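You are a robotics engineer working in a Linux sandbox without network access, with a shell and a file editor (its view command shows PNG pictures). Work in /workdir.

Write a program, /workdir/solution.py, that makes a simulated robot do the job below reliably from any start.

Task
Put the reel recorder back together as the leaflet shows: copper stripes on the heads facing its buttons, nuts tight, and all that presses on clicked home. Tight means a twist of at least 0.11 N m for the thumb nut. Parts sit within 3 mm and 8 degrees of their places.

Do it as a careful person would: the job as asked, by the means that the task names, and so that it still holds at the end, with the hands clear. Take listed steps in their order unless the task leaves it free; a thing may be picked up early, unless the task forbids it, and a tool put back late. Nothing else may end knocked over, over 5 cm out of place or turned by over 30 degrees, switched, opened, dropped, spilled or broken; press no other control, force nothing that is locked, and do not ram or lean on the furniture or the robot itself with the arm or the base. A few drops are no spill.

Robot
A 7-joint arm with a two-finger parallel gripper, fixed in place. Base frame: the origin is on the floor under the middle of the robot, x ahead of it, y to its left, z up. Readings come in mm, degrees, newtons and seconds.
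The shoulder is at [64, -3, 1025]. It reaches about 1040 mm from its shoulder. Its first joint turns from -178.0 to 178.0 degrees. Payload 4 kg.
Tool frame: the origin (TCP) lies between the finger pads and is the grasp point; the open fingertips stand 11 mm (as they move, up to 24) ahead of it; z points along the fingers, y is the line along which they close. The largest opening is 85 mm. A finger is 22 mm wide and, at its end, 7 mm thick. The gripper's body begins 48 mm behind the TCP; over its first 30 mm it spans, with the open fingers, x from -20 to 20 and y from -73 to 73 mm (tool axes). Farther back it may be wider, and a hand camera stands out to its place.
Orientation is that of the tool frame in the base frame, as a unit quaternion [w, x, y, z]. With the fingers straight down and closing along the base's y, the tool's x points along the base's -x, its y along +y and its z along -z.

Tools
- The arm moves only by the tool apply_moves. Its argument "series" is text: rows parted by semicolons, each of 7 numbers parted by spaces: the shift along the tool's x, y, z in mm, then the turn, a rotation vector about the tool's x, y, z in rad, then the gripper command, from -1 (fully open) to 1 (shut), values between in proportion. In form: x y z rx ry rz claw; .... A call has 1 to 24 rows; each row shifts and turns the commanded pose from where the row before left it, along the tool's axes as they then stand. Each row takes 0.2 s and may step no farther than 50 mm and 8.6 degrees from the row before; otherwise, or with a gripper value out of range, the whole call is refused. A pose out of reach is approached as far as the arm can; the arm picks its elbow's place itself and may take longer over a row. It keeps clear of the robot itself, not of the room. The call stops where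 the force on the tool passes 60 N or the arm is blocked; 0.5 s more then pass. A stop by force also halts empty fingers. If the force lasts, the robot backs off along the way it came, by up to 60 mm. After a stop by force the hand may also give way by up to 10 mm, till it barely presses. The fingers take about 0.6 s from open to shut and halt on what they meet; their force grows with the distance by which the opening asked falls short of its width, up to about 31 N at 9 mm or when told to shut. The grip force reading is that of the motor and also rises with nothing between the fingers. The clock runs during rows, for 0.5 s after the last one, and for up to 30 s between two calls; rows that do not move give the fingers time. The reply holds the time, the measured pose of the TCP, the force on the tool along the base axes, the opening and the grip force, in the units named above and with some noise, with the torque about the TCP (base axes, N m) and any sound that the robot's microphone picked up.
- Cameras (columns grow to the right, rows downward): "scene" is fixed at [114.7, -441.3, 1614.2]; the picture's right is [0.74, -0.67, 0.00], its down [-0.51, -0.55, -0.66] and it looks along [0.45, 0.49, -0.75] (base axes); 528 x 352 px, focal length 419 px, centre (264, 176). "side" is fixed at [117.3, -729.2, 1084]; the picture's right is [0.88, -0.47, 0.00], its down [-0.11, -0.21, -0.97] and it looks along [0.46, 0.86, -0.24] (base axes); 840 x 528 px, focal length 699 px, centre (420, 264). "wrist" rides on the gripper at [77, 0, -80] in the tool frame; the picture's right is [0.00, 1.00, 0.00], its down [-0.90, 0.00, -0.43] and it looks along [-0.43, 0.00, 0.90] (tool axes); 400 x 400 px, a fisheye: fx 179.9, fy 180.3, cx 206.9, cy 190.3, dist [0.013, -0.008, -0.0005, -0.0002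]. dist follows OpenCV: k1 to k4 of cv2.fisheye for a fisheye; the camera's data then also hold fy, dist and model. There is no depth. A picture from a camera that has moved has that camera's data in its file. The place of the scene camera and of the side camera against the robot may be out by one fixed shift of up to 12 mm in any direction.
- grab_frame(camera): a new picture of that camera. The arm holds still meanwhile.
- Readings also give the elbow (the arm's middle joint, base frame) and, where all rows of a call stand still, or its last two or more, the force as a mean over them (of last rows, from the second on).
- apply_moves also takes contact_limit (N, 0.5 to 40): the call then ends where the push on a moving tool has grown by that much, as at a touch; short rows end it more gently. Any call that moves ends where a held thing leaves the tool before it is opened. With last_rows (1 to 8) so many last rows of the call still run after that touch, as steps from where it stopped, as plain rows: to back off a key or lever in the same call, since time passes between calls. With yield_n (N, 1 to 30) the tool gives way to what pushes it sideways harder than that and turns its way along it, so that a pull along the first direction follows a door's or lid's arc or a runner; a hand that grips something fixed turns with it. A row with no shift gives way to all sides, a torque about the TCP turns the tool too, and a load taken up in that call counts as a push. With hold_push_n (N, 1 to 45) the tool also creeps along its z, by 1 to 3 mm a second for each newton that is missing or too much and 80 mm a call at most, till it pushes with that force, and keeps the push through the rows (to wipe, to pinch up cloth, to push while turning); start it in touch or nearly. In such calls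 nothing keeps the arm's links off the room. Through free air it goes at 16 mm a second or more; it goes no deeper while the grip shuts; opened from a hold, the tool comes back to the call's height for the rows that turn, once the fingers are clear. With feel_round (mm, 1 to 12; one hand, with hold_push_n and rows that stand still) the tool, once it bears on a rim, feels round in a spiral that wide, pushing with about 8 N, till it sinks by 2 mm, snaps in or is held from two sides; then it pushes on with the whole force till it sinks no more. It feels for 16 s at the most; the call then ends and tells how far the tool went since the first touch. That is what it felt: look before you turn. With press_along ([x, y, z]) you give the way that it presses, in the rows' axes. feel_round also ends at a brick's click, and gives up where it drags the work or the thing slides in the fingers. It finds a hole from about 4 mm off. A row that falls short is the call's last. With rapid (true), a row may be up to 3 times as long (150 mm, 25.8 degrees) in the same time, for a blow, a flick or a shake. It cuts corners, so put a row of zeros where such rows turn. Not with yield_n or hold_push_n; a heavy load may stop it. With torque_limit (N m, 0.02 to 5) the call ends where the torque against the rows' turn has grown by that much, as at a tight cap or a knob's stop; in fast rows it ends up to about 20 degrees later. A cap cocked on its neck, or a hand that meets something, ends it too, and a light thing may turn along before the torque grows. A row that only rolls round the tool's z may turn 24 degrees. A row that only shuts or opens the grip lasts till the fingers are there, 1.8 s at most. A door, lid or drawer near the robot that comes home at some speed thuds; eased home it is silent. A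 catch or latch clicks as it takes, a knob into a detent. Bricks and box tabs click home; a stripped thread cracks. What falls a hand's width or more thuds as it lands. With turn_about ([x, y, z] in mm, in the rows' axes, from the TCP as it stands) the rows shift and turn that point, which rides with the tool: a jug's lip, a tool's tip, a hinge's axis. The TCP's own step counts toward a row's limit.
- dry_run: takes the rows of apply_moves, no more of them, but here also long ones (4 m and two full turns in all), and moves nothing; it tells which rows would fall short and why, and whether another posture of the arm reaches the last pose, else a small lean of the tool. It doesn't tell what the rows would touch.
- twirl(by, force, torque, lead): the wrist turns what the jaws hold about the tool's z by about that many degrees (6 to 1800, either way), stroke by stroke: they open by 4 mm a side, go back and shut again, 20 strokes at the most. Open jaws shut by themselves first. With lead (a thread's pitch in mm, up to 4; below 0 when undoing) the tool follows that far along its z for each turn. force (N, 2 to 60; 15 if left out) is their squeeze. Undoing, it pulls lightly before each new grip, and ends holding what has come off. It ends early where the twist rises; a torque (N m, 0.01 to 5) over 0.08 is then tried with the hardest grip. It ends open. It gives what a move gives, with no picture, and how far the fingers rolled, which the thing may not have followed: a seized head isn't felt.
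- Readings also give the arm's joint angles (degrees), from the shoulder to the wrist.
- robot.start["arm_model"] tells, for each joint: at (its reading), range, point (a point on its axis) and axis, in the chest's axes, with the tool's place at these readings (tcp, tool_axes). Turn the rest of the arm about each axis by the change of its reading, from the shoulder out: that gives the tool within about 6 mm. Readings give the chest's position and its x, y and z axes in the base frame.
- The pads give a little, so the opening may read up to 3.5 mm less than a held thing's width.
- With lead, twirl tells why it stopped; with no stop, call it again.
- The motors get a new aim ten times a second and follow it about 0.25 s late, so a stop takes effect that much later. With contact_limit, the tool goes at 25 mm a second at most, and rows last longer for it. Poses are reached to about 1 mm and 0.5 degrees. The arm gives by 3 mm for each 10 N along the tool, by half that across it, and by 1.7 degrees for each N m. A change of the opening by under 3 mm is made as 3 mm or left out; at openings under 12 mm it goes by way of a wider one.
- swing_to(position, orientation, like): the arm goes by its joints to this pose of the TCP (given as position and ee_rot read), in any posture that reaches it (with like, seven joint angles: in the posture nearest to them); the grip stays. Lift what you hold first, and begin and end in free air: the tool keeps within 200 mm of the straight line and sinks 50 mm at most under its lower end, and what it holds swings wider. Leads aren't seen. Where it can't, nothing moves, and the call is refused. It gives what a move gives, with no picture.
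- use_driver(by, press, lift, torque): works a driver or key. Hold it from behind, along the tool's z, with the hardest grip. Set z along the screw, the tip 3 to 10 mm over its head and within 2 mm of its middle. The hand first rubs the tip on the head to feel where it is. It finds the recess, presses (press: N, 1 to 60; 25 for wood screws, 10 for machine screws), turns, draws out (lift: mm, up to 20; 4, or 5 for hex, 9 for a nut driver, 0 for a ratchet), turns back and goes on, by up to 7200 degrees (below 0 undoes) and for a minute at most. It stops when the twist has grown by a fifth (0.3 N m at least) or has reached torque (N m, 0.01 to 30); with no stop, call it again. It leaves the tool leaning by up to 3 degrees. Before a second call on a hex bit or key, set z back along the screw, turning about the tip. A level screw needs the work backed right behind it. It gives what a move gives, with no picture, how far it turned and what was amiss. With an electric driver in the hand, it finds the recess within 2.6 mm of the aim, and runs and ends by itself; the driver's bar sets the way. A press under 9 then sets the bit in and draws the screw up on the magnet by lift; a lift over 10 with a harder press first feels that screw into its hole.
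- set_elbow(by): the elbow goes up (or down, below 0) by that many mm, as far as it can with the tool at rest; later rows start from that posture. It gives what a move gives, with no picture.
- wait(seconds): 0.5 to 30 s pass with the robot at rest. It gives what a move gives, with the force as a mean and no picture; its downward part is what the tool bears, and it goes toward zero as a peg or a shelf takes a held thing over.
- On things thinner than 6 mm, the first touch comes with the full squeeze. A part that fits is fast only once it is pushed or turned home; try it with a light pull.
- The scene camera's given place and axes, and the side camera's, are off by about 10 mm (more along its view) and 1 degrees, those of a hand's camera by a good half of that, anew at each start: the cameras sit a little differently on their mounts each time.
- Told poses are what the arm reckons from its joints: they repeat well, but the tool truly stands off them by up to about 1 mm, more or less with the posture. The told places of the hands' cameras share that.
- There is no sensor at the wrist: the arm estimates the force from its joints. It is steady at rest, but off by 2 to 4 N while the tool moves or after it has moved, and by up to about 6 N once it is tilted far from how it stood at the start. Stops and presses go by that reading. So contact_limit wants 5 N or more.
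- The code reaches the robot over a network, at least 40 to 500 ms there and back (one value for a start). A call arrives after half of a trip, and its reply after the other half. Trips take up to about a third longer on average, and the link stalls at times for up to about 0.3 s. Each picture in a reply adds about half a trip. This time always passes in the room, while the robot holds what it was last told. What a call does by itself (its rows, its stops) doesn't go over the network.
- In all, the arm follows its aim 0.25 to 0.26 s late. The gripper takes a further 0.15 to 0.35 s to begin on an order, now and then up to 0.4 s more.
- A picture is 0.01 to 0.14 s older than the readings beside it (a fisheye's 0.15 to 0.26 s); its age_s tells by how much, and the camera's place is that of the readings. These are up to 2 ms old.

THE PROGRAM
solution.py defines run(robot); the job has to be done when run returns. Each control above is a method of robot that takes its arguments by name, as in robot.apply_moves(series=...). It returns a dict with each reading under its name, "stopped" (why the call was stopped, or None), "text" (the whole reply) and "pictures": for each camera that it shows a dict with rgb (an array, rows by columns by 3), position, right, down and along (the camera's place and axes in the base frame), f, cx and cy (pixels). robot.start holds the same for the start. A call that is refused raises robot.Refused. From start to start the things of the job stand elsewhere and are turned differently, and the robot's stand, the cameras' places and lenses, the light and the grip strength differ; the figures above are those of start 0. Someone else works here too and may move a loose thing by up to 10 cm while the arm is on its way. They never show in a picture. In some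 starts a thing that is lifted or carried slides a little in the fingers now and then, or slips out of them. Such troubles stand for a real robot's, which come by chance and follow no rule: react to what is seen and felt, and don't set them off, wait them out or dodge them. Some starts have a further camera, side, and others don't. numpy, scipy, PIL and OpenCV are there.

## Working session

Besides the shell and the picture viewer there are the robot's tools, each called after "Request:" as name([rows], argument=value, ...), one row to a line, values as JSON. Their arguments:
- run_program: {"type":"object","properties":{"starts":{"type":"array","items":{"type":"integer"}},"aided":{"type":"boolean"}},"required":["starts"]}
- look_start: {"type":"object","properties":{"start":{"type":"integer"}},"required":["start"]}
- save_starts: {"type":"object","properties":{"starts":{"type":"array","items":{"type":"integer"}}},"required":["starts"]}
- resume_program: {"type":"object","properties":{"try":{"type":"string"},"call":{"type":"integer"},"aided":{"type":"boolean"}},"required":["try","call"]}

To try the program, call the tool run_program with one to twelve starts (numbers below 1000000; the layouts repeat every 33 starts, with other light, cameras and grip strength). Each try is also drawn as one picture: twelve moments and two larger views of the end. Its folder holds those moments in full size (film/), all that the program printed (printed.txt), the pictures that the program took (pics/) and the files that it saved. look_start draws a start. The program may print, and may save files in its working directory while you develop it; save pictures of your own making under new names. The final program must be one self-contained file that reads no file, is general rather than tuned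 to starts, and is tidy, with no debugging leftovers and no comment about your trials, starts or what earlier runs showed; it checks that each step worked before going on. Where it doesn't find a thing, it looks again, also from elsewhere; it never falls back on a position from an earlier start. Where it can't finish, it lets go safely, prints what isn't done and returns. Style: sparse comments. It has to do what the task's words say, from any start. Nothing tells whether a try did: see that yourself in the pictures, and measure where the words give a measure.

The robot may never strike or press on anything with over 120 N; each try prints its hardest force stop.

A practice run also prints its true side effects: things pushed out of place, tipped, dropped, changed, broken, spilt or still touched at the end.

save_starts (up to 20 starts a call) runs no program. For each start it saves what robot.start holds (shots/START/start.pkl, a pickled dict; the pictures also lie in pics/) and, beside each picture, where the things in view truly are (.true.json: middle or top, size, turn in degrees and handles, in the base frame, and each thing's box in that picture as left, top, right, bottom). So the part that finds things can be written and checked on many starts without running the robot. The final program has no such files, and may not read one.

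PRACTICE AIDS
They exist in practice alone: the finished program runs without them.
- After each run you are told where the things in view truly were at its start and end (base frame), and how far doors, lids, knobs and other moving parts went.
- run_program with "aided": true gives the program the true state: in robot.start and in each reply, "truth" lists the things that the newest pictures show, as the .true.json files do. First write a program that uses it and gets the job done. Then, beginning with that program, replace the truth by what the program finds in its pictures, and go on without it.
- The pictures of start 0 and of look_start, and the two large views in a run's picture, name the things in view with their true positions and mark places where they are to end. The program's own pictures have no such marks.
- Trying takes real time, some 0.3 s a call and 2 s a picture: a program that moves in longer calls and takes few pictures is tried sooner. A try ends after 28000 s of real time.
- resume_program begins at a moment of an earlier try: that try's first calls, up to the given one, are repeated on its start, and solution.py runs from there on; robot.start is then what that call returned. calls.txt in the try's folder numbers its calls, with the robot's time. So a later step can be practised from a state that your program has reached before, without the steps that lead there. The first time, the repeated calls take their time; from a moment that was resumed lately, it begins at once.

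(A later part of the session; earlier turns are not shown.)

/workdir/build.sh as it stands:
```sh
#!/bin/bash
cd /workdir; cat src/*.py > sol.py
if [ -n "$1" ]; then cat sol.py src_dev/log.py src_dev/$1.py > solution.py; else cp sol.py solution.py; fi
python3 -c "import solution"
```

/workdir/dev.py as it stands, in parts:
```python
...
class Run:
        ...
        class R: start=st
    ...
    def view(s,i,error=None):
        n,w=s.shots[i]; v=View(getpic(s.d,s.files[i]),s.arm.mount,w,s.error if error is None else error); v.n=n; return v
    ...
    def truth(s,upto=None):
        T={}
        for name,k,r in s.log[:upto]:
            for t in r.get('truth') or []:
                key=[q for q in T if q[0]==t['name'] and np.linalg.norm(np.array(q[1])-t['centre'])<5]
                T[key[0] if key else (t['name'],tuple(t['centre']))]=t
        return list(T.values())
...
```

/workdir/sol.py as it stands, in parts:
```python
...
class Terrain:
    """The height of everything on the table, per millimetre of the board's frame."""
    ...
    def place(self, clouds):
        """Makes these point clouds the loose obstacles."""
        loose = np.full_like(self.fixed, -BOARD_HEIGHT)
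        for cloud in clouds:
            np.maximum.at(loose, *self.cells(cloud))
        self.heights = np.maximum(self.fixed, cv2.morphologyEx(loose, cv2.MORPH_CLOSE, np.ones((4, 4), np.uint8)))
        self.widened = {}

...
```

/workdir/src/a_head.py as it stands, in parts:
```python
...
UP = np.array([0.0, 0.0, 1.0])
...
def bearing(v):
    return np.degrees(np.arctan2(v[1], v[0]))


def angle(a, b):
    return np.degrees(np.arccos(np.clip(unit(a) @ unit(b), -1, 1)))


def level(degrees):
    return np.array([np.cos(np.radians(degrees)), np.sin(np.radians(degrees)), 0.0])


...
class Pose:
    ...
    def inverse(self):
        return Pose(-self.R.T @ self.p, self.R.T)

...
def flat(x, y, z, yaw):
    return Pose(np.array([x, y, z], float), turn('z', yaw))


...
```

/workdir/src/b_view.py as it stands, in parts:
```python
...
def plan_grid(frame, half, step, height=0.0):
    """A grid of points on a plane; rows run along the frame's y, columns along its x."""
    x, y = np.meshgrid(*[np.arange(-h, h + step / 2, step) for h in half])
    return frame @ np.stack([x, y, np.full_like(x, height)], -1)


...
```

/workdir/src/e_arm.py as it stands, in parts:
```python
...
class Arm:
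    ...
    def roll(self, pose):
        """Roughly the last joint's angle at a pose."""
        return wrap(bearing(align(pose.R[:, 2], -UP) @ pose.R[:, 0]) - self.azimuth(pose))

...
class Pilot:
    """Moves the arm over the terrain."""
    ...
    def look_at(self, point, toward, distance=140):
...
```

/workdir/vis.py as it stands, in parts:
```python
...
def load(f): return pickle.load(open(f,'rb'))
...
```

```bash
cd /workdir && cat src/d_terrain.py src/e_arm.py src_dev/log.py src_dev/collect2.py dev.py
```

```text
# ---------------------------------------------------------------- obstacles

TABLE_BOX, LEAFLET_BOX, LEAFLET_SLOPE = (-590, 590, -208, 520), (-210, 210, 0, 190), np.tan(np.radians(60))
POSTS = [(-70, 45, 4, 36), (70, 45, 4, 36), (-115, -43, 6, 25), (115, -43, 6, 25), (60, -60, 6, 25), (60, -40, 3, 18),
         (-118, -95, 3, 10), (-73, -95, 3, 10), (-12, -99, 6, 8), (26, -99, 6, 8), (-33, -50, 5, 8), (3, -50, 7, 8)]
RAILS = [(-51, -48, -65, -35), (18, 21, -65, -35)]


class Terrain:
    """The height of everything on the table, per millimetre of the board's frame."""
    HALF = np.array([820, 560])

    def __init__(self, board, deck, leaflet):
        self.board, self.deck, self.leaflet = board, deck, leaflet
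        grid = plan_grid(board, self.HALF, 1.0)
        x, y, _ = np.moveaxis(board.inverse @ grid, -1, 0)
        u, v, _ = np.moveaxis(deck.inverse @ grid, -1, 0)
        across, back, _ = np.moveaxis(leaflet.inverse @ grid, -1, 0)
        self.ground = np.where(inside(x, y, centred(BOARD_HALF)), 0, -BOARD_HEIGHT).astype(np.float32)
        self.ground[inside(u, v, centred(DECK_HALF))] = DECK_HEIGHT
        self.fixed = self.ground.copy()
        for pu, pv, radius, height in POSTS:
            self.fixed[(abs(u - pu) < radius) & (abs(v - pv) < radius)] = DECK_HEIGHT + height
        for rail in RAILS:
            self.fixed[inside(u, v, rail)] = DECK_HEIGHT + 10
        stand = inside(across, back, LEAFLET_BOX, 10)
        self.fixed[stand] = np.minimum((back[stand] + 10) * LEAFLET_SLOPE, 300)
        self.fixed[(abs(x) > TABLE_BOX[1] + 110) & (y > TABLE_BOX[2])] = 1000
        self.place([])

    def cells(self, points):
        local = self.board.inverse @ points
        column, row = np.moveaxis(np.clip(np.round(local[..., :2] + self.HALF), 0, 2 * self.HALF).astype(int), -1, 0)
        return (row, column), local[..., 2]

    def place(self, clouds):
        """Makes these point clouds the loose obstacles."""
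        loose = np.full_like(self.fixed, -BOARD_HEIGHT)
        for cloud in clouds:
            np.maximum.at(loose, *self.cells(cloud))
        self.heights = np.maximum(self.fixed, cv2.morphologyEx(loose, cv2.MORPH_CLOSE, np.ones((4, 4), np.uint8)))
        self.widened = {}

    def gap(self, points, margin):
        """The least height of the points over whatever lies within margin of them."""
        if margin not in self.widened:
            disc = cv2.getStructuringElement(cv2.MORPH_ELLIPSE, (2 * margin + 1,) * 2)
            self.widened[margin] = cv2.dilate(self.heights, disc)
        cells, z = self.cells(points)
        return (z - self.widened[margin][cells]).min(-1)

    def over_ground(self, points):
        cells, z = self.cells(points)
        return (z - self.ground[cells]).min(-1)

    def tool_gap(self, tool, opening, margin):
        fingers, body = gripper_points(round(opening))
        return min(self.gap(tool @ fingers, margin), self.gap(tool @ body, max(margin, 5)) - 3)

    def in_sight(self, eye, point):
        return self.gap(point + unit(eye - point) * np.arange(22, 130, 4.0)[:, None], 3) > 0


# ---------------------------------------------------------------- the arm

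class Arm:
    def __init__(self, robot):
        self.robot = robot
        self.note(robot.start)
        self.asked = self.opening
        model = robot.start['arm_model']
        points, chest = np.array(model['point']), np.array(robot.start['chest position'])
        axes = np.array(robot.start['chest axes'])
        self.shoulder = chest + np.r_[points[0, :2], points[1, 2]] @ axes
        self.upper, self.fore = np.linalg.norm(points[3] - points[1]), np.linalg.norm(points[5] - points[3])
        self.wrist = np.linalg.norm(points[5] - model['tcp'])
        self.mount = self.pose.inverse @ told_pose(robot.start['pictures']['wrist'])
        self.camera_error = np.zeros(10)

    def note(self, reply):
        w, x, y, z = reply['ee_rot']
        self.pose = Pose(np.array(reply['position'], float), Rotation.from_quat([x, y, z, w]).as_matrix())
        self.opening, self.joints = reply['gripper_width'], reply['joint angles']
        self.force = np.array(reply.get('mean force', reply['ft_force']), float)
        self.heard, self.stopped = str(reply.get('heard', '')), reply['stopped']
        return reply

    def azimuth(self, pose):
        return bearing(pose.p - pose.R[:, 2] * self.wrist - self.shoulder)

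    def excess(self, pose, margin=0.0):
        """The level shift that would bring a pose within the wrist's reach."""
        to_wrist = pose.p - pose.R[:, 2] * self.wrist - self.shoulder
        radius = np.hypot(*to_wrist[:2])
        nearest, farthest = [np.sqrt(max(d * d - to_wrist[2] ** 2, 150.0 ** 2))
                             for d in (262 + margin, self.upper + self.fore - 12 - margin)]
        return unit(to_wrist * [1, 1, 0]) * (np.clip(radius, nearest, farthest) - radius)

    def reaches(self, pose, margin=0.0):
        if self.excess(pose, margin).any():
            return False
        to_wrist = pose.p - pose.R[:, 2] * self.wrist - self.shoulder
        span, out = np.linalg.norm(to_wrist), unit(to_wrist)
        droop = np.arccos((span ** 2 + self.fore ** 2 - self.upper ** 2) / (2 * span * self.fore))
        forearm = out * np.cos(droop) - unit(UP - out * out[2]) * np.sin(droop)
        return angle(forearm, pose.R[:, 2]) < 110 and abs(self.roll(pose)) < 168

    def roll(self, pose):
        """Roughly the last joint's angle at a pose."""
        return wrap(bearing(align(pose.R[:, 2], -UP) @ pose.R[:, 0]) - self.azimuth(pose))

    def between(self, a, b, step=45.0, wound=None):
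        """Poses from a to b, turning the wrist the way that its stop allows."""
        lean_a, lean_b = [Rotation.from_matrix(align(-UP, pose.R[:, 2])).as_rotvec() for pose in (a, b)]
        from_yaw, to_yaw = bearing(spin(-lean_a) @ a.R[:, 0]), bearing(spin(-lean_b) @ b.R[:, 0])
        twist = wrap(to_yaw - from_yaw)
        if abs(twist) > 12:
            end = (self.roll(a) if wound is None else wound) + twist - wrap(self.azimuth(b) - self.azimuth(a))
            twist -= 360 * np.round(end / 360)
        turned = np.degrees(np.linalg.norm(lean_b - lean_a)) + abs(twist)
        count = int(np.ceil(max(np.linalg.norm(b.p - a.p) / step, turned / 8, 1)))
        return [Pose(a.p + (b.p - a.p) * t, spin(lean_a + (lean_b - lean_a) * t) @ hand(from_yaw + twist * t))
                for t in np.linspace(0, 1, count + 1)[1:]]

    def send(self, rows, **options):
        claw = float(np.clip(1 - self.asked / 42.5, -1, 1))
        heard = ''
        for i in range(0, len(rows), 24):
            series = '; '.join(' '.join('%.5f' % v for v in (*row, claw)) for row in rows[i:i + 24])
            reply = self.note(self.robot.apply_moves(series=series, **options))
            heard += self.heard
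            if self.stopped:
                break
        self.heard = heard
        return reply

    def follow(self, poses, **options):
        rows, last = [], self.pose
        for pose in poses:
            step = last.inverse @ pose
            vector = Rotation.from_matrix(step.R).as_rotvec()
            if np.linalg.norm(step.p) > 49.5 or np.linalg.norm(vector) > 0.149:
                pieces = self.between(last, pose)
            else:
                pieces = [pose]
            for piece in pieces:
                step = last.inverse @ piece
                rows.append(np.r_[step.p, Rotation.from_matrix(step.R).as_rotvec()])
                last = piece
        return self.send(rows + [np.zeros(6)], **options)

    def go(self, pose, step=45.0, **options):
        return self.follow(self.between(self.pose, pose, step), **options)

    def grip(self, opening):
        self.asked = opening
        self.send([np.zeros(6)])

    def look(self):
        picture = self.robot.grab_frame(camera='wrist')['pictures']['wrist']
        view = View(picture, self.mount, self.opening, self.camera_error)
        self.pose = view.tool
        return view

    def unwind(self, pose):
        """Takes the plain elbow-up posture."""
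        x, y, z, w = Rotation.from_matrix(pose.R).as_quat()
        try:
            self.note(self.robot.swing_to(position=pose.p.tolist(), orientation=[w, x, y, z],
                                          like=[self.azimuth(pose), 10, 0, 90, 0, 70, self.roll(pose)]))
        except self.robot.Refused:
            self.go(pose)


@lru_cache(None)
def attitudes():
    """Tool orientations all round, leaning by up to 45 degrees."""
    leans = [np.eye(3)] + [spin(level(a) * np.radians(by)) for by in (12, 24, 35, 45) for a in range(0, 360, 30)]
    return np.array([lean @ hand(heading) for lean in leans for heading in range(0, 360, 20)])


class Pilot:
    """Moves the arm over the terrain."""

    def __init__(self, arm, terrain):
        self.arm, self.terrain = arm, terrain

    def headroom(self, pose, load, margin):
        gap = self.terrain.tool_gap(pose, self.arm.asked, margin)
        return gap if load is None else min(gap, self.terrain.gap(pose @ load, margin))

    def travel(self, goal, load=None):
        """Goes to a pose in free air, rising over whatever is in the way."""
        arm, start = self.arm, self.arm.pose
        for height in np.arange(min(start.p[2], goal.p[2]), self.terrain.board.p[2] + 420, 15):
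            ends = [pose.shifted(UP * max(0, height - pose.p[2])) for pose in (start, goal)]
            way = [pose.shifted(arm.excess(pose)) for pose in ends[:1] + arm.between(*ends)]
            mids = [Pose((a.p + b.p) / 2, b.R) for a, b in zip(way, way[1:])]
            away = [min(np.linalg.norm(pose.p - end.p) + 2 * angle(pose.R[:, 0], end.R[:, 0]) for end in (start, goal))
                    for pose in way + mids]
            if all(far < 15 or self.headroom(pose, load, 12 if far > 60 else 5) > min(14, far / 4)
                   for pose, far in zip(way + mids, away)):
                break
        else:
            raise Trouble('no clear way')
        rise = arm.between(start, way[0]) + [way[0]] if height > start.p[2] + 2 else []
        fall = [way[-1]] + arm.between(way[-1], goal, 35) if np.linalg.norm(way[-1].p - goal.p) > 1 else []
        arm.follow(rise + way[1:] + fall)
        if arm.stopped or np.linalg.norm(arm.pose.p - goal.p) > 4 or angle(arm.pose.R[:, 2], goal.R[:, 2]) > 3:
            raise Trouble('the arm fell short: %s' % arm.stopped)

    def vantages(self, point, toward, distance):
        """Tool poses that show a point from about that direction and distance, the best first."""
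        arm, R = self.arm, attitudes()
        lean = np.degrees(np.arccos(-R[:, 2, 2].clip(-1, 1)))
        swing = np.degrees(np.arccos((R[:, :, 0] @ arm.pose.R[:, 0]).clip(-1, 1)))
        options = []
        for sight, extra in product(([-0.4, 0, 0.92], [-0.05, 0, 1]), (0, 25, 55, 100)):
            back = -R @ unit(sight)
            cost = np.degrees(np.arccos((back @ unit(toward)).clip(-1, 1))) + 0.3 * lean + 0.08 * swing + 0.35 * extra
            eyes = point + back * (distance + extra)
            options += zip(cost + 8 * (sight[0] > -0.2), eyes, R)
        for _, eye, attitude in sorted(options, key=lambda option: option[0]):
            pose = Pose(eye - attitude @ arm.mount.p, attitude)
            if arm.reaches(pose, 6) and self.headroom(pose, None, 12) > 10 and self.terrain.in_sight(eye, point):
                yield pose

    def look_at(self, point, toward, distance=140):
        for _, pose in zip(range(4), self.vantages(point, toward, distance)):
            try:
                self.travel(pose)
                return self.arm.look()
            except Trouble:
                continue
        raise Trouble('no view of it')


import pickle as _pk, time as _tm
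class Logged:
    def __init__(s,r):
        s.r=r; s.start=r.start; s.Refused=r.Refused; s.log=[('start',{}, {k:v for k,v in r.start.items() if k!='pictures'})]; s.t0=_tm.time(); s.n=0; s.tr=0
        s.f=open('calls_full.txt','w')
    def __getattr__(s,name):
        def call(**k):
            t=_tm.time()
            r=getattr(s.r,name)(**k); s.n+=1; s.tr+=_tm.time()-t
            s.log.append((name,k,{a:b for a,b in r.items() if a not in('pictures',)}))
            if 'position' in r:
                print(s.n,name,{a:(b if a!='series' else b.count(';')+1) for a,b in k.items()},'t',r['t'],'p',r['position'],'F',r['ft_force'],'w',r['gripper_width'],'j',[int(j) for j in r['joint angles']],r.get('heard',''),(r['stopped'] or '')[:110],
                  {a:b for a,b in r.items() if a not in ['stopped','text','t','position','ee_rot','ft_force','torque','gripper_width','grasp_force','joint angles','elbow',"joints allow a turn about the tool's z of",'chest position','chest axes','truth','pictures','mean force','stops so far','heard'] and 'stopped' not in a} or '',file=s.f,flush=True)
            else: print(s.n,name,k if name=='grab_frame' else r['text'][:200],file=s.f,flush=True)
            return r
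        return call
    def save(s,**extra):
        _pk.dump(dict(log=s.log,**extra),open('log.pkl','wb')); print('real %.0f s, in calls %.0f s'%(_tm.time()-s.t0,s.tr))

def run(robot):
    robot=Logged(robot); arm=Arm(robot)
    arm.go(Pose(np.r_[arm.pose.p[:2],1130],arm.pose.R))
    arm.unwind(Pose(np.array([400.,0,1130]),hand(0,20)))
    V=[]
    for h,x,y in [(0,400,0),(70,400,150),(-70,400,-150)]:
        arm.go(Pose(np.array([x,y,1130.]),hand(h,20))); V.append(arm.look())
    board=spot_board(V,np.array([450,0,749.])); deck,sc=spot_deck(V,board)
    deck,_,n=fit_outline(V,deck,DECK_EDGES,[6,4,2],free_height=True)
    out=bearing(deck.p-arm.shoulder); C=[]
    for h,pitch,roll in [(0,25,0),(0,-20,0),(0,0,22),(80,20,0),(160,-15,0),(-80,-15,0),(-80,20,0),(0,0,-22)]:
        R=hand(out+h,pitch,roll); pose=Pose(deck.p-level(out)*25-R[:,2]*100,R)
        pose=pose.shifted(arm.excess(pose,15)); arm.go(pose); C.append(arm.look())
    deck,err,n=fit_outline(C,deck,DECK_EDGES,[12,8,5,3,2,2],np.zeros(10),True); arm.camera_error=err
    for v in V: v.correct(err)
    board.p[2]=deck.p[2]-75
    board,_,n2=fit_outline(V,board,BOARD_EDGES,[6,3])
    terrain=Terrain(board,deck,board@flat(0,200,-9,0)); pilot=Pilot(arm,terrain)
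    g=plan_grid(board,(520,230),3,36).reshape(-1,3); terrain.place([g])
    S=[]
    for u,v in [(u,-150) for u in (-420,-250,-85,85,250,420)]+[(420,90),(240,90),(-240,90),(-420,90)]:
        S.append(pilot.look_at(board@[u,v,0],UP+board.R@[0,-.15*(v<0),0],215))
    board,_,n2=fit_outline(S,board,BOARD_EDGES,[4,2])
    T={}
    for _,_,r in robot.log:
        for t in r.get('truth') or []: T[(t['name'],tuple(t['centre']))]=t
    P=[t for t in T.values() if 'deck' not in t['name']]
    P.sort(key=lambda t:(board.inverse@t['centre'])[0])
    terrain.place([plan_grid(board,(520,230),3,8).reshape(-1,3)]+[plan_grid(Pose(np.array(t['centre']),np.eye(3)),[t['size'][0]/2]*2,2,12).reshape(-1,3) for t in P])
    marks=[]
    for t in P:
        c=np.array(t['centre']); a=bearing(c-arm.shoulder)
        for da in ((60,-60) if 'tape' not in t['name'] else (0,)):
            try:
                pilot.look_at(c,UP+.65*level(a+da),150); marks.append((robot.n,t['name'],c))
            except Trouble as e: print(t['name'],e)
    print(n,n2,np.round(err,1))
    robot.save(error=err,deck=(deck.p,deck.R),board=(board.p,board.R),marks=marks)
from sol import *
import pickle,json,glob,os,sys,time
from PIL import Image
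from vis import grid
np.set_printoptions(precision=2,suppress=True,linewidth=170)
def getpic(d,n,cam='wrist'):
    p=json.load(open(f'{d}/pics/{n:03d}_{cam}.json')); p['rgb']=np.array(Image.open(f'{d}/pics/{n:03d}_{cam}.png').convert('RGB')); return p
class Run:
    def __init__(s,d):
        s.d=d; s.data=pickle.load(open(d+'/log.pkl','rb')); s.log=s.data['log']; st=dict(s.log[0][2],pictures={'wrist':getpic(d,0)})
        class R: start=st
        s.arm=Arm(R); s.shots=[]; w=85
        for n,(name,k,r) in enumerate(s.log):
            w=r.get('gripper_width',w)
            if name=='grab_frame' and k['camera']=='wrist': s.shots.append((n,w))
        s.files=sorted(int(os.path.basename(f).split('_')[0]) for f in glob.glob(d+'/pics/*_wrist.png'))[1:]
        s.files=s.files[-len(s.shots):]
        s.error=s.data.get('error',np.zeros(10))
    def view(s,i,error=None):
        n,w=s.shots[i]; v=View(getpic(s.d,s.files[i]),s.arm.mount,w,s.error if error is None else error); v.n=n; return v
    def at(s,n,error=None):
        return s.view([a for a,b in s.shots].index(n),error)
    def truth(s,upto=None):
        T={}
        for name,k,r in s.log[:upto]:
            for t in r.get('truth') or []:
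                key=[q for q in T if q[0]==t['name'] and np.linalg.norm(np.array(q[1])-t['centre'])<5]
                T[key[0] if key else (t['name'],tuple(t['centre']))]=t
        return list(T.values())
def u8(a): return np.clip(a,0,255).astype(np.uint8)
```

```bash
cd /workdir && sed -i 's/pilot.look_at(board@\[u,v,0\],UP+board.R@\[0,-.15\*(v<0),0\],215)/pilot.look_at(board@[u,v,30],UP+board.R@[0,-.15*(v<0),0],185)/' src_dev/collect2.py && ./build.sh collect2 && cat t1.py && cat > t3.py <<'E'
from dev import *
r=Run('runs/009_start5'); cal=pickle.load(open(r.d+'/cal.pkl','rb')); print(type(cal), cal.keys() if hasattr(cal,'keys') else len(cal))
E
python3 t3.py
```

```text
from dev import *
ims=[]
for d in sys.argv[1:]:
    r=Run(d); t0=time.time(); V=[r.view(i) for i in range(21)]
    board=spot_board(V[:3],np.array([450,0,749.])); deck,sc=spot_deck(V[:3],board)
    print(d,board.p,board.yaw,deck.p,deck.yaw,sc,time.time()-t0)
    deck,_,n=fit_outline(V[:3],deck,DECK_EDGES,[6,4,2],free_height=True); print(deck.p,deck.yaw,n)
    deck,err,n=fit_outline(V[3:11],deck,DECK_EDGES,[12,8,5,3,2,2],np.zeros(10),True); print(deck.p,deck.yaw,n,err,time.time()-t0)
    V=[r.view(i,err) for i in range(21)]
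    board,_,n=fit_outline(V[:3],board,BOARD_EDGES,[6,3],free_height=True); print(board.p,board.yaw,n)
    board,_,n=fit_outline(V[11:],board,BOARD_EDGES,[4,2,2],free_height=True); print(board.p,board.yaw,n)
    print([t for t in r.truth() if 'deck' in t['name']][0]['centre'])
    for v in V[3:11]:
        q,_,n=fit_outline([v],deck,DECK_EDGES,[3,2]); print((q.p-deck.p)[:2],round(q.yaw-deck.yaw,2),n,end=' | ')
    print()
    pickle.dump((err,deck,board),open(d+'/cal.pkl','wb'))
grid([u8(v.rgb*(.6+.4*v.free[...,None])+60*(1-v.free[...,None])*[1,0,0]) for v in V[11:]],5,'v/a.png')
<class 'tuple'> 3
```

```bash
cd /workdir && cat > t3.py <<'E'
from dev import *
r=Run('runs/009_start5'); err,deck,board=pickle.load(open(r.d+'/cal.pkl','rb'))
arm=r.arm; arm.pose=r.view(10).tool; arm.asked=85
t0=time.time()
terrain=Terrain(board,deck,board@flat(0,200,-9,0)); pilot=Pilot(arm,terrain); print(time.time()-t0)
g=plan_grid(board,(520,230),3,36).reshape(-1,3); terrain.place([g]); print(time.time()-t0)
def follow(poses,**k):
    arm.pose=poses[-1]; arm.stopped=None; print('   rows',len(poses),'top',max(p.p[2] for p in poses).round(),end=' ')
arm.follow=follow; arm.look=lambda:arm.pose
for u,v in [(u,-150) for u in (-420,-250,-85,85,250,420)]+[(420,90),(240,90),(-240,90),(-420,90)]:
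    t0=time.time()
    p=pilot.look_at(board@[u,v,30],UP+board.R@[0,-.15*(v<0),0],185); print(u,v,p.p,round(angle(p.R[:,2],-UP)),round(arm.roll(p)),round(time.time()-t0,2))
P=[t for t in r.truth() if 'deck' not in t['name']]
P.sort(key=lambda t:(board.inverse@t['centre'])[0])
terrain.place([plan_grid(board,(520,230),3,8).reshape(-1,3)]+[plan_grid(Pose(np.array(t['centre']),np.eye(3)),[t['size'][0]/2]*2,2,12).reshape(-1,3) for t in P])
for t in P:
    c=np.array(t['centre']); a=bearing(c-arm.shoulder)
    for da in ((60,-60) if 'tape' not in t['name'] else (0,)):
        t0=time.time()
        try:
            p=pilot.look_at(c,UP+.65*level(a+da),150); e=(p@arm.mount).p-c; print(t['name'],p.p,round(angle(p.R[:,2],-UP)),round(arm.roll(p)),round(angle(e,UP)),round(np.linalg.norm(e)),round(time.time()-t0,2))
        except Trouble as e: print(t['name'],e)
E
python3 t3.py
```

```text
0.3634519577026367
0.373492956161499
   rows 11 top 912.0 -420 -150 [152.78 419.64 867.34] 12 -86 0.1
   rows 4 top 867.0 -250 -150 [152.83 249.64 867.34] 12 -83 0.01
   rows 13 top 867.0 -85 -150 [220.68 119.35 859.6 ] 24 -147 0.01
   rows 14 top 866.0 85 -150 [258.39 -73.06 865.94] 12 -151 0.01
   rows 4 top 866.0 250 -150 [ 258.44 -238.06  865.94] 12 -121 0.01
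   rows 4 top 866.0 420 -150 [ 258.48 -408.06  865.94] 12 -104 0.01
   rows 7 top 865.0 420 90 [ 498.76 -385.13  859.69] 24 -91 0.01
   rows 4 top 860.0 240 90 [ 498.71 -205.13  859.69] 24 -109 0.01
   rows 15 top 890.0 -240 90 [498.57 274.87 859.69] 24 -157 0.02
   rows 11 top 860.0 -420 90 [459.85 453.76 859.69] 24 -119 0.01
   rows 22 top 857.0 thumb nut [411.49 464.91 804.21] 12 41 32 150 0.08
   rows 16 top 805.0 thumb nut [411.95 467.8  804.69] 12 -47 34 150 0.01
   rows 16 top 817.0 erase head [284.49 419.91 817.21] 12 30 32 150 0.01
   rows 14 top 817.0 erase head [286.25 417.24 816.86] 12 -34 32 150 0.01
   rows 14 top 817.0 control knob [324.49 360.91 815.21] 12 38 32 150 0.01
   rows 16 top 816.0 control knob [324.95 363.8  815.69] 12 -46 34 150 0.02
   rows 19 top 815.0 reel keeper [194.7  357.29 808.92] 12 41 34 150 0.02
   rows 16 top 809.0 reel keeper [191.25 352.24 807.86] 12 -40 32 150 0.02
   rows 11 top 809.0 reel table [478.67 323.51 809.3 ] 35 10 56 150 0.12
   rows 1 top 809.0 reel table [478.67 323.51 809.3 ] 35 10 56 150 0.86
   rows 8 top 825.0 full tape reel [485.13 243.48 825.31] 12 14 34 150 0.01
   rows 13 top 824.0 guide roller [206.26 185.36 804.69] 12 60 34 150 0.01
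   rows 20 top 805.0 guide roller [191.52 197.69 804.21] 12 -71 32 150 0.02
   rows 19 top 810.0 control knob [215.27 126.6  810.34] 12 76 31 150 0.02
   rows 21 top 810.0 control knob [196.98 145.82 810.21] 12 -83 30 150 0.02
   rows 14 top 819.0 guide roller [ 194.25 -153.76  803.86] 12 64 32 150 0.02
   rows 19 top 804.0 guide roller [ 212.36 -136.53  803.74] 12 -74 31 150 0.02
   rows 24 top 834.0 reel keeper [ 235.99 -174.72  817.98] 12 56 35 150 0.02
   rows 18 top 818.0 reel keeper [ 234.69 -162.03  817.98] 12 -43 35 150 0.02
   rows 18 top 818.0 thumb nut [ 215.25 -248.76  812.86] 12 73 32 150 0.02
   rows 18 top 813.0 thumb nut [ 211.32 -225.51  812.86] 12 -30 32 150 0.02
   rows 11 top 826.0 empty tape reel [ 483.73 -245.19  825.61] 12 -13 34 150 0.01
   rows 7 top 824.0 pinch roller [ 372.44 -291.66  812.74] 12 34 31 150 0.01
   rows 12 top 812.0 pinch roller [ 353.72 -298.75  806.68] 24 3 33 150 0.01
   rows 10 top 813.0 thumb nut [ 300.52 -399.31  813.21] 12 31 32 150 0.01
   rows 14 top 813.0 thumb nut [ 297.32 -399.51  812.86] 12 -33 32 150 0.02
   rows 16 top 813.0 reel table [ 485.97 -452.02  812.92] 12 41 34 150 0.02
   rows 16 top 813.0 reel table [ 487.69 -451.03  812.98] 12 -48 35 150 0.01
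```

Request:
run_program(starts=[2], aided=true)

```text
start 2: the program ran to its end; ended at 199 s after 101 calls; force stops 0; side effects: none; picture: runs/011_start2/film.png
truly, at the start (base frame, mm): reel recorder deck middle [672.0, 119.0, 804.0], turned -90.0 degrees; reel table middle [712.0, 554.0, 754.0], turned 135.0 degrees; full tape reel middle [738.0, 374.0, 767.0], turned -90.0 degrees; guide roller middle [550.0, 533.0, 755.0], turned 64.0 degrees; reel table middle [705.0, -314.0, 754.0], turned -107.0 degrees; empty tape reel middle [736.0, -136.0, 767.0], turned -90.0 degrees; guide roller middle [448.0, -102.0, 748.0], turned 83.0 degrees; pinch roller middle [451.0, -25.0, 751.0], turned -176.0 degrees; reel keeper middle [484.0, 500.0, 759.0], turned -52.0 degrees; control knob middle [564.0, 471.0, 757.0], turned -54.0 degrees; reel keeper middle [487.0, -245.0, 759.0], turned 58.0 degrees; control knob middle [529.0, 311.0, 757.0], turned -42.0 degrees; thumb nut middle [449.0, 419.0, 751.0], turned -90.0 degrees; thumb nut middle [574.0, -331.0, 755.0], turned 125.0 degrees; thumb nut middle [646.0, -116.0, 755.0], turned 6.0 degrees; erase head middle [607.0, 555.0, 759.0], turned 84.0 degrees
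truly, at the end (base frame, mm): reel recorder deck middle [672.0, 119.0, 804.0], turned -90.0 degrees; reel table middle [712.0, 554.0, 754.0], turned 135.0 degrees; full tape reel middle [738.0, 374.0, 767.0], turned -90.0 degrees; guide roller middle [550.0, 533.0, 755.0], turned 64.0 degrees; reel table middle [705.0, -314.0, 754.0], turned -107.0 degrees; empty tape reel middle [736.0, -136.0, 767.0], turned -90.0 degrees; guide roller middle [448.0, -102.0, 748.0], turned 83.0 degrees; pinch roller middle [451.0, -25.0, 751.0], turned -176.0 degrees; reel keeper middle [484.0, 500.0, 759.0], turned -52.0 degrees; control knob middle [564.0, 471.0, 757.0], turned -54.0 degrees; reel keeper middle [487.0, -245.0, 759.0], turned 58.0 degrees; control knob middle [614.0, 303.0, 757.0], turned -37.0 degrees; thumb nut middle [449.0, 419.0, 751.0], turned -90.0 degrees; thumb nut middle [574.0, -331.0, 755.0], turned 125.0 degrees; thumb nut middle [646.0, -116.0, 755.0], turned 6.0 degrees; erase head middle [607.0, 555.0, 759.0], turned 84.0 degrees
1513 402 [ 3.7  4.  -4.1  0.3  1.3 -0.6 -0.5  1.6 -1.7 -0.1]
real 111 s, in calls 107 s
```

Request:
run_program(starts=[0,6,9,10,16,25,28], aided=true)

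```text
start 0: the program ran to its end; ended at 189 s after 101 calls; force stops 0; side effects: none; picture: runs/012_start0/film.png
truly, at the start (base frame, mm): reel recorder deck middle [570.0, 150.0, 804.0], turned -90.0 degrees; reel table middle [613.0, 591.0, 754.0], turned -72.0 degrees; full tape reel middle [635.0, 405.0, 767.0], turned -90.0 degrees; guide roller middle [351.0, 495.0, 748.0], turned 88.0 degrees; reel table middle [728.0, -272.0, 752.0], turned 59.0 degrees; empty tape reel middle [635.0, -105.0, 767.0], turned -90.0 degrees; guide roller middle [484.0, -271.0, 755.0], turned 7.0 degrees; pinch roller middle [353.0, -21.0, 751.0], turned 109.0 degrees; reel keeper middle [532.0, 543.0, 759.0], turned -143.0 degrees; control knob middle [350.0, 594.0, 753.0], turned 0.0 degrees; reel keeper middle [392.0, -143.0, 759.0], turned -166.0 degrees; control knob middle [365.0, 237.0, 757.0], turned -92.0 degrees; thumb nut middle [436.0, 542.0, 755.0], turned 73.0 degrees; thumb nut middle [529.0, -319.0, 751.0], turned -166.0 degrees; thumb nut middle [416.0, 8.0, 755.0], turned 37.0 degrees; erase head middle [346.0, 399.0, 754.0], turned 166.0 degrees
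truly, at the end (base frame, mm): reel recorder deck middle [570.0, 150.0, 804.0], turned -90.0 degrees; reel table middle [613.0, 591.0, 754.0], turned -72.0 degrees; full tape reel middle [635.0, 405.0, 767.0], turned -90.0 degrees; guide roller middle [351.0, 495.0, 748.0], turned 88.0 degrees; reel table middle [728.0, -272.0, 752.0], turned 59.0 degrees; empty tape reel middle [635.0, -105.0, 767.0], turned -90.0 degrees; guide roller middle [484.0, -271.0, 755.0], turned 7.0 degrees; pinch roller middle [353.0, -21.0, 751.0], turned 109.0 degrees; reel keeper middle [532.0, 543.0, 759.0], turned -143.0 degrees; control knob middle [350.0, 594.0, 753.0], turned 0.0 degrees; reel keeper middle [392.0, -143.0, 759.0], turned -166.0 degrees; control knob middle [365.0, 237.0, 757.0], turned -92.0 degrees; thumb nut middle [436.0, 542.0, 755.0], turned 73.0 degrees; thumb nut middle [529.0, -319.0, 751.0], turned -166.0 degrees; thumb nut middle [416.0, 8.0, 755.0], turned 37.0 degrees; erase head middle [346.0, 399.0, 754.0], turned 166.0 degrees
1598 629 [-2.3 -2.2 -1.5  1.   0.9 -0.4 -0.3  0.1 -1.8 -0.1]
real 106 s, in calls 102 s

start 6: the program ran to its end; ended at 194 s after 102 calls; force stops 0; side effects: none; picture: runs/012_start6/film.png
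truly, at the start (base frame, mm): reel recorder deck middle [424.0, 9.0, 804.0], turned -90.0 degrees; reel table middle [446.0, 474.0, 752.0], turned -91.0 degrees; full tape reel middle [491.0, 263.0, 767.0], turned -90.0 degrees; guide roller middle [272.0, 317.0, 755.0], turned -4.0 degrees; reel table middle [531.0, -467.0, 750.0], turned 166.0 degrees; empty tape reel middle [487.0, -247.0, 767.0], turned -90.0 degrees; guide roller middle [302.0, -343.0, 755.0], turned -78.0 degrees; pinch roller middle [234.0, 59.0, 755.0], turned -66.0 degrees; reel keeper middle [204.0, 362.0, 750.0], turned -82.0 degrees; control knob middle [371.0, 466.0, 757.0], turned -157.0 degrees; reel keeper middle [298.0, -389.0, 759.0], turned -93.0 degrees; control knob middle [236.0, 125.0, 757.0], turned 32.0 degrees; thumb nut middle [220.0, 214.0, 755.0], turned -1.0 degrees; thumb nut middle [242.0, -388.0, 755.0], turned 128.0 degrees; thumb nut middle [367.0, -473.0, 746.0], turned 175.0 degrees; erase head middle [414.0, 421.0, 759.0], turned -14.0 degrees
truly, at the end (base frame, mm): reel recorder deck middle [424.0, 9.0, 804.0], turned -90.0 degrees; reel table middle [446.0, 474.0, 752.0], turned -91.0 degrees; full tape reel middle [491.0, 263.0, 767.0], turned -90.0 degrees; guide roller middle [272.0, 317.0, 755.0], turned -4.0 degrees; reel table middle [531.0, -467.0, 750.0], turned 166.0 degrees; empty tape reel middle [487.0, -247.0, 767.0], turned -90.0 degrees; guide roller middle [302.0, -343.0, 755.0], turned -78.0 degrees; pinch roller middle [234.0, 59.0, 755.0], turned -66.0 degrees; reel keeper middle [204.0, 362.0, 750.0], turned -82.0 degrees; control knob middle [371.0, 466.0, 757.0], turned -157.0 degrees; reel keeper middle [298.0, -389.0, 759.0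], turned -93.0 degrees; control knob middle [236.0, 125.0, 757.0], turned 32.0 degrees; thumb nut middle [220.0, 214.0, 755.0], turned -1.0 degrees; thumb nut middle [242.0, -388.0, 755.0], turned 128.0 degrees; thumb nut middle [367.0, -473.0, 746.0], turned 175.0 degrees; erase head middle [414.0, 421.0, 759.0], turned -14.0 degrees
1526 679 [ 0.5 -1.8 10.2  0.5  0.5 -0.7 -0.3 -0.2 -1.1 -0.1]
real 110 s, in calls 106 s

start 9: the program ran to its end; ended at 200 s after 105 calls; force stops 0; side effects: none; picture: runs/012_start9/film.png
truly, at the start (base frame, mm): reel recorder deck middle [555.0, 27.0, 804.0], turned -90.0 degrees; reel table middle [676.0, 362.0, 754.0], turned 121.0 degrees; full tape reel middle [635.0, 305.0, 767.0], turned -90.0 degrees; guide roller middle [539.0, 443.0, 755.0], turned 17.0 degrees; reel table middle [848.0, -254.0, 745.0], turned -114.0 degrees; empty tape reel middle [635.0, -205.0, 767.0], turned -90.0 degrees; guide roller middle [449.0, -387.0, 755.0], turned -174.0 degrees; pinch roller middle [374.0, 105.0, 755.0], turned 50.0 degrees; reel keeper middle [383.0, 216.0, 759.0], turned 76.0 degrees; control knob middle [362.0, 369.0, 757.0], turned 71.0 degrees; reel keeper middle [379.0, -331.0, 759.0], turned -8.0 degrees; control knob middle [507.0, 328.0, 757.0], turned 160.0 degrees; thumb nut middle [478.0, 529.0, 746.0], turned -97.0 degrees; thumb nut middle [473.0, -195.0, 755.0], turned -85.0 degrees; thumb nut middle [365.0, -125.0, 755.0], turned 112.0 degrees; erase head middle [377.0, 498.0, 759.0], turned 22.0 degrees
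truly, at the end (base frame, mm): reel recorder deck middle [555.0, 27.0, 804.0], turned -90.0 degrees; full tape reel middle [635.0, 305.0, 767.0], turned -90.0 degrees; guide roller middle [539.0, 443.0, 755.0], turned 17.0 degrees; reel table middle [848.0, -254.0, 745.0], turned -114.0 degrees; empty tape reel middle [635.0, -205.0, 767.0], turned -90.0 degrees; guide roller middle [449.0, -387.0, 755.0], turned -174.0 degrees; pinch roller middle [374.0, 105.0, 755.0], turned 50.0 degrees; reel keeper middle [383.0, 216.0, 759.0], turned 76.0 degrees; control knob middle [362.0, 369.0, 757.0], turned 71.0 degrees; reel keeper middle [379.0, -331.0, 759.0], turned -8.0 degrees; control knob middle [507.0, 328.0, 757.0], turned 160.0 degrees; thumb nut middle [478.0, 529.0, 746.0], turned -97.0 degrees; thumb nut middle [473.0, -195.0, 755.0], turned -85.0 degrees; thumb nut middle [365.0, -125.0, 755.0], turned 112.0 degrees; erase head middle [377.0, 498.0, 759.0], turned 22.0 degrees; play head middle [376.0, 438.0, 759.0], turned -172.0 degrees
1562 490 [ 0.5 -4.7 16.2  0.1  0.1  0.6 -0.3  1.1 -1.1 -0.1]
real 115 s, in calls 111 s

start 10: the program crashed; ended at 75 s after 47 calls; force stops 0; side effects: none; picture: runs/012_start10/film.png
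truly, at the start (base frame, mm): reel recorder deck middle [427.0, 30.0, 804.0], turned -91.0 degrees; reel table middle [576.0, 476.0, 754.0], turned 106.0 degrees; full tape reel middle [495.0, 284.0, 767.0], turned -91.0 degrees; guide roller middle [335.0, 229.0, 755.0], turned -129.0 degrees; reel table middle [583.0, -401.0, 751.0], turned -173.0 degrees; empty tape reel middle [490.0, -226.0, 767.0], turned -91.0 degrees; guide roller middle [414.0, -384.0, 755.0], turned 101.0 degrees; pinch roller middle [291.0, -382.0, 755.0], turned -172.0 degrees; reel keeper middle [227.0, 455.0, 759.0], turned -153.0 degrees; control knob middle [306.0, 475.0, 757.0], turned 62.0 degrees; reel keeper middle [359.0, -254.0, 759.0], turned -119.0 degrees; control knob middle [247.0, 221.0, 757.0], turned -142.0 degrees; thumb nut middle [362.0, 521.0, 746.0], turned -169.0 degrees; thumb nut middle [346.0, -380.0, 755.0], turned 76.0 degrees; thumb nut middle [380.0, -338.0, 755.0], turned -5.0 degrees; erase head middle [199.0, 135.0, 749.0], turned 81.0 degrees
truly, at the end (base frame, mm): reel recorder deck middle [427.0, 30.0, 804.0], turned -91.0 degrees; reel table middle [576.0, 476.0, 754.0], turned 106.0 degrees; full tape reel middle [495.0, 284.0, 767.0], turned -91.0 degrees; guide roller middle [335.0, 229.0, 755.0], turned -129.0 degrees; reel table middle [583.0, -401.0, 751.0], turned -173.0 degrees; empty tape reel middle [490.0, -226.0, 767.0], turned -91.0 degrees; guide roller middle [414.0, -384.0, 755.0], turned 101.0 degrees; pinch roller middle [291.0, -382.0, 755.0], turned -172.0 degrees; reel keeper middle [227.0, 455.0, 759.0], turned -153.0 degrees; control knob middle [306.0, 475.0, 757.0], turned 62.0 degrees; reel keeper middle [359.0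, -254.0, 759.0], turned -119.0 degrees; control knob middle [247.0, 221.0, 757.0], turned -142.0 degrees; thumb nut middle [362.0, 521.0, 746.0], turned -169.0 degrees; thumb nut middle [346.0, -380.0, 755.0], turned 76.0 degrees; thumb nut middle [380.0, -338.0, 755.0], turned -5.0 degrees; erase head middle [199.0, 135.0, 749.0], turned 81.0 degrees
Traceback (most recent call last):
  File "solution.py", line 608, in run
    S.append(pilot.look_at(board@[u,v,30],UP+board.R@[0,-.15*(v<0),0],185))
             ~~~~~~~~~~~~~^^^^^^^^^^^^^^^^^^^^^^^^^^^^^^^^^^^^^^^^^^^^^^^^
  File "solution.py", line 565, in look_at
    raise Trouble('no view of it')
<run_path>.Trouble: no view of it

start 16: the program ran to its end; ended at 221 s after 101 calls; force stops 0; side effects: none; picture: runs/012_start16/film.png
truly, at the start (base frame, mm): reel recorder deck middle [478.0, 98.0, 804.0], turned 92.0 degrees; reel table middle [673.0, 502.0, 753.0], turned -142.0 degrees; full tape reel middle [585.0, 355.0, 767.0], turned -90.0 degrees; guide roller middle [493.0, 330.0, 755.0], turned 151.0 degrees; reel table middle [669.0, -293.0, 754.0], turned 85.0 degrees; empty tape reel middle [585.0, -155.0, 767.0], turned -90.0 degrees; guide roller middle [439.0, -208.0, 755.0], turned -41.0 degrees; pinch roller middle [361.0, -244.0, 755.0], turned -29.0 degrees; reel keeper middle [298.0, 384.0, 750.0], turned -87.0 degrees; control knob middle [317.0, 343.0, 757.0], turned 3.0 degrees; reel keeper middle [521.0, -320.0, 759.0], turned -29.0 degrees; control knob middle [439.0, 555.0, 757.0], turned -113.0 degrees; thumb nut middle [422.0, 507.0, 755.0], turned 54.0 degrees; thumb nut middle [322.0, -137.0, 755.0], turned -174.0 degrees; thumb nut middle [366.0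, -196.0, 755.0], turned 156.0 degrees; erase head middle [424.0, 367.0, 759.0], turned 31.0 degrees
truly, at the end (base frame, mm): reel recorder deck middle [478.0, 98.0, 804.0], turned 92.0 degrees; reel table middle [673.0, 502.0, 753.0], turned -142.0 degrees; full tape reel middle [585.0, 355.0, 767.0], turned -90.0 degrees; guide roller middle [493.0, 330.0, 755.0], turned 151.0 degrees; reel table middle [669.0, -293.0, 754.0], turned 85.0 degrees; empty tape reel middle [585.0, -155.0, 767.0], turned -90.0 degrees; guide roller middle [439.0, -208.0, 755.0], turned -41.0 degrees; pinch roller middle [361.0, -244.0, 755.0], turned -29.0 degrees; reel keeper middle [298.0, 384.0, 750.0], turned -87.0 degrees; control knob middle [317.0, 343.0, 757.0], turned 3.0 degrees; reel keeper middle [521.0, -320.0, 759.0], turned -29.0 degrees; control knob middle [439.0, 555.0, 757.0], turned -113.0 degrees; thumb nut middle [428.0, 449.0, 755.0], turned 62.0 degrees; thumb nut middle [322.0, -137.0, 755.0], turned -174.0 degrees; thumb nut middle [366.0, -196.0, 755.0], turned 156.0 degrees; erase head middle [424.0, 367.0, 759.0], turned 31.0 degrees
1593 533 [-4.5 -2.5 -1.1  0.1  1.1 -0.1 -0.  -0.1 -1.4 -0.6]
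real 123 s, in calls 118 s

start 25: the program ran to its end; ended at 182 s after 101 calls; force stops 0; side effects: none; picture: runs/012_start25/film.png
truly, at the start (base frame, mm): reel recorder deck middle [520.0, 150.0, 804.0], turned -90.0 degrees; reel table middle [683.0, 495.0, 751.0], turned 87.0 degrees; full tape reel middle [585.0, 405.0, 767.0], turned -90.0 degrees; guide roller middle [529.0, 522.0, 755.0], turned 37.0 degrees; reel table middle [686.0, -276.0, 750.0], turned 178.0 degrees; empty tape reel middle [585.0, -105.0, 767.0], turned -90.0 degrees; guide roller middle [400.0, -262.0, 755.0], turned 46.0 degrees; pinch roller middle [494.0, -178.0, 755.0], turned -108.0 degrees; reel keeper middle [297.0, 527.0, 750.0], turned 9.0 degrees; control knob middle [493.0, 626.0, 752.0], turned -171.0 degrees; reel keeper middle [433.0, -301.0, 759.0], turned 18.0 degrees; control knob middle [474.0, 409.0, 757.0], turned 34.0 degrees; thumb nut middle [416.0, 463.0, 755.0], turned 31.0 degrees; thumb nut middle [413.0, -146.0, 755.0], turned -46.0 degrees; thumb nut middle [503.0, -230.0, 755.0], turned 35.0 degrees; erase head middle [467.0, 523.0, 759.0], turned 88.0 degrees
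truly, at the end (base frame, mm): reel recorder deck middle [520.0, 150.0, 804.0], turned -90.0 degrees; reel table middle [683.0, 495.0, 751.0], turned 87.0 degrees; full tape reel middle [585.0, 405.0, 767.0], turned -90.0 degrees; guide roller middle [529.0, 522.0, 755.0], turned 37.0 degrees; reel table middle [686.0, -276.0, 750.0], turned 178.0 degrees; empty tape reel middle [585.0, -105.0, 767.0], turned -90.0 degrees; guide roller middle [400.0, -262.0, 755.0], turned 46.0 degrees; pinch roller middle [494.0, -178.0, 755.0], turned -108.0 degrees; reel keeper middle [297.0, 527.0, 750.0], turned 9.0 degrees; control knob middle [493.0, 626.0, 752.0], turned -171.0 degrees; reel keeper middle [433.0, -301.0, 759.0], turned 18.0 degrees; control knob middle [474.0, 409.0, 757.0], turned 34.0 degrees; thumb nut middle [416.0, 463.0, 755.0], turned 31.0 degrees; thumb nut middle [413.0, -146.0, 755.0], turned -46.0 degrees; thumb nut middle [503.0, -230.0, 755.0], turned 35.0 degrees; erase head middle [467.0, 523.0, 759.0], turned 88.0 degrees
1591 664 [-4.6  1.6  1.6  0.4  0.2 -0.6 -0.7  0.7 -1.3  0.2]
real 104 s, in calls 100 s

start 28: the program ran to its end; ended at 206 s after 101 calls; force stops 0; side effects: none; picture: runs/012_start28/film.png
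truly, at the start (base frame, mm): reel recorder deck middle [521.0, 65.0, 804.0], turned -91.0 degrees; reel table middle [679.0, 387.0, 753.0], turned 58.0 degrees; full tape reel middle [589.0, 319.0, 767.0], turned -91.0 degrees; guide roller middle [370.0, 144.0, 755.0], turned -133.0 degrees; reel table middle [585.0, -349.0, 754.0], turned -34.0 degrees; empty tape reel middle [582.0, -191.0, 767.0], turned -91.0 degrees; guide roller middle [411.0, -270.0, 755.0], turned -168.0 degrees; pinch roller middle [368.0, 64.0, 755.0], turned 54.0 degrees; reel keeper middle [479.0, 415.0, 759.0], turned 101.0 degrees; control knob middle [327.0, 363.0, 757.0], turned -144.0 degrees; reel keeper middle [326.0, -284.0, 759.0], turned -7.0 degrees; control knob middle [342.0, 548.0, 752.0], turned -179.0 degrees; thumb nut middle [434.0, 532.0, 751.0], turned 129.0 degrees; thumb nut middle [362.0, -178.0, 755.0], turned -59.0 degrees; thumb nut middle [496.0, -307.0, 755.0], turned -11.0 degrees; erase head middle [361.0, 8.0, 759.0], turned -104.0 degrees
truly, at the end (base frame, mm): reel recorder deck middle [521.0, 65.0, 804.0], turned -91.0 degrees; reel table middle [679.0, 387.0, 753.0], turned 58.0 degrees; full tape reel middle [589.0, 319.0, 767.0], turned -91.0 degrees; guide roller middle [370.0, 144.0, 755.0], turned -133.0 degrees; reel table middle [585.0, -349.0, 754.0], turned -34.0 degrees; empty tape reel middle [582.0, -191.0, 767.0], turned -91.0 degrees; guide roller middle [411.0, -270.0, 755.0], turned -168.0 degrees; pinch roller middle [368.0, 64.0, 755.0], turned 54.0 degrees; reel keeper middle [479.0, 415.0, 759.0], turned 101.0 degrees; control knob middle [327.0, 363.0, 757.0], turned -144.0 degrees; reel keeper middle [326.0, -284.0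, 759.0], turned -7.0 degrees; control knob middle [342.0, 548.0, 752.0], turned -179.0 degrees; thumb nut middle [434.0, 532.0, 751.0], turned 129.0 degrees; thumb nut middle [362.0, -178.0, 755.0], turned -59.0 degrees; thumb nut middle [496.0, -307.0, 755.0], turned -11.0 degrees; erase head middle [361.0, 8.0, 759.0], turned -104.0 degrees
1595 600 [-2.5 -4.2  9.4  0.5  0.5  0.5 -0.6  0.5 -1.   0. ]
real 115 s, in calls 111 s
```

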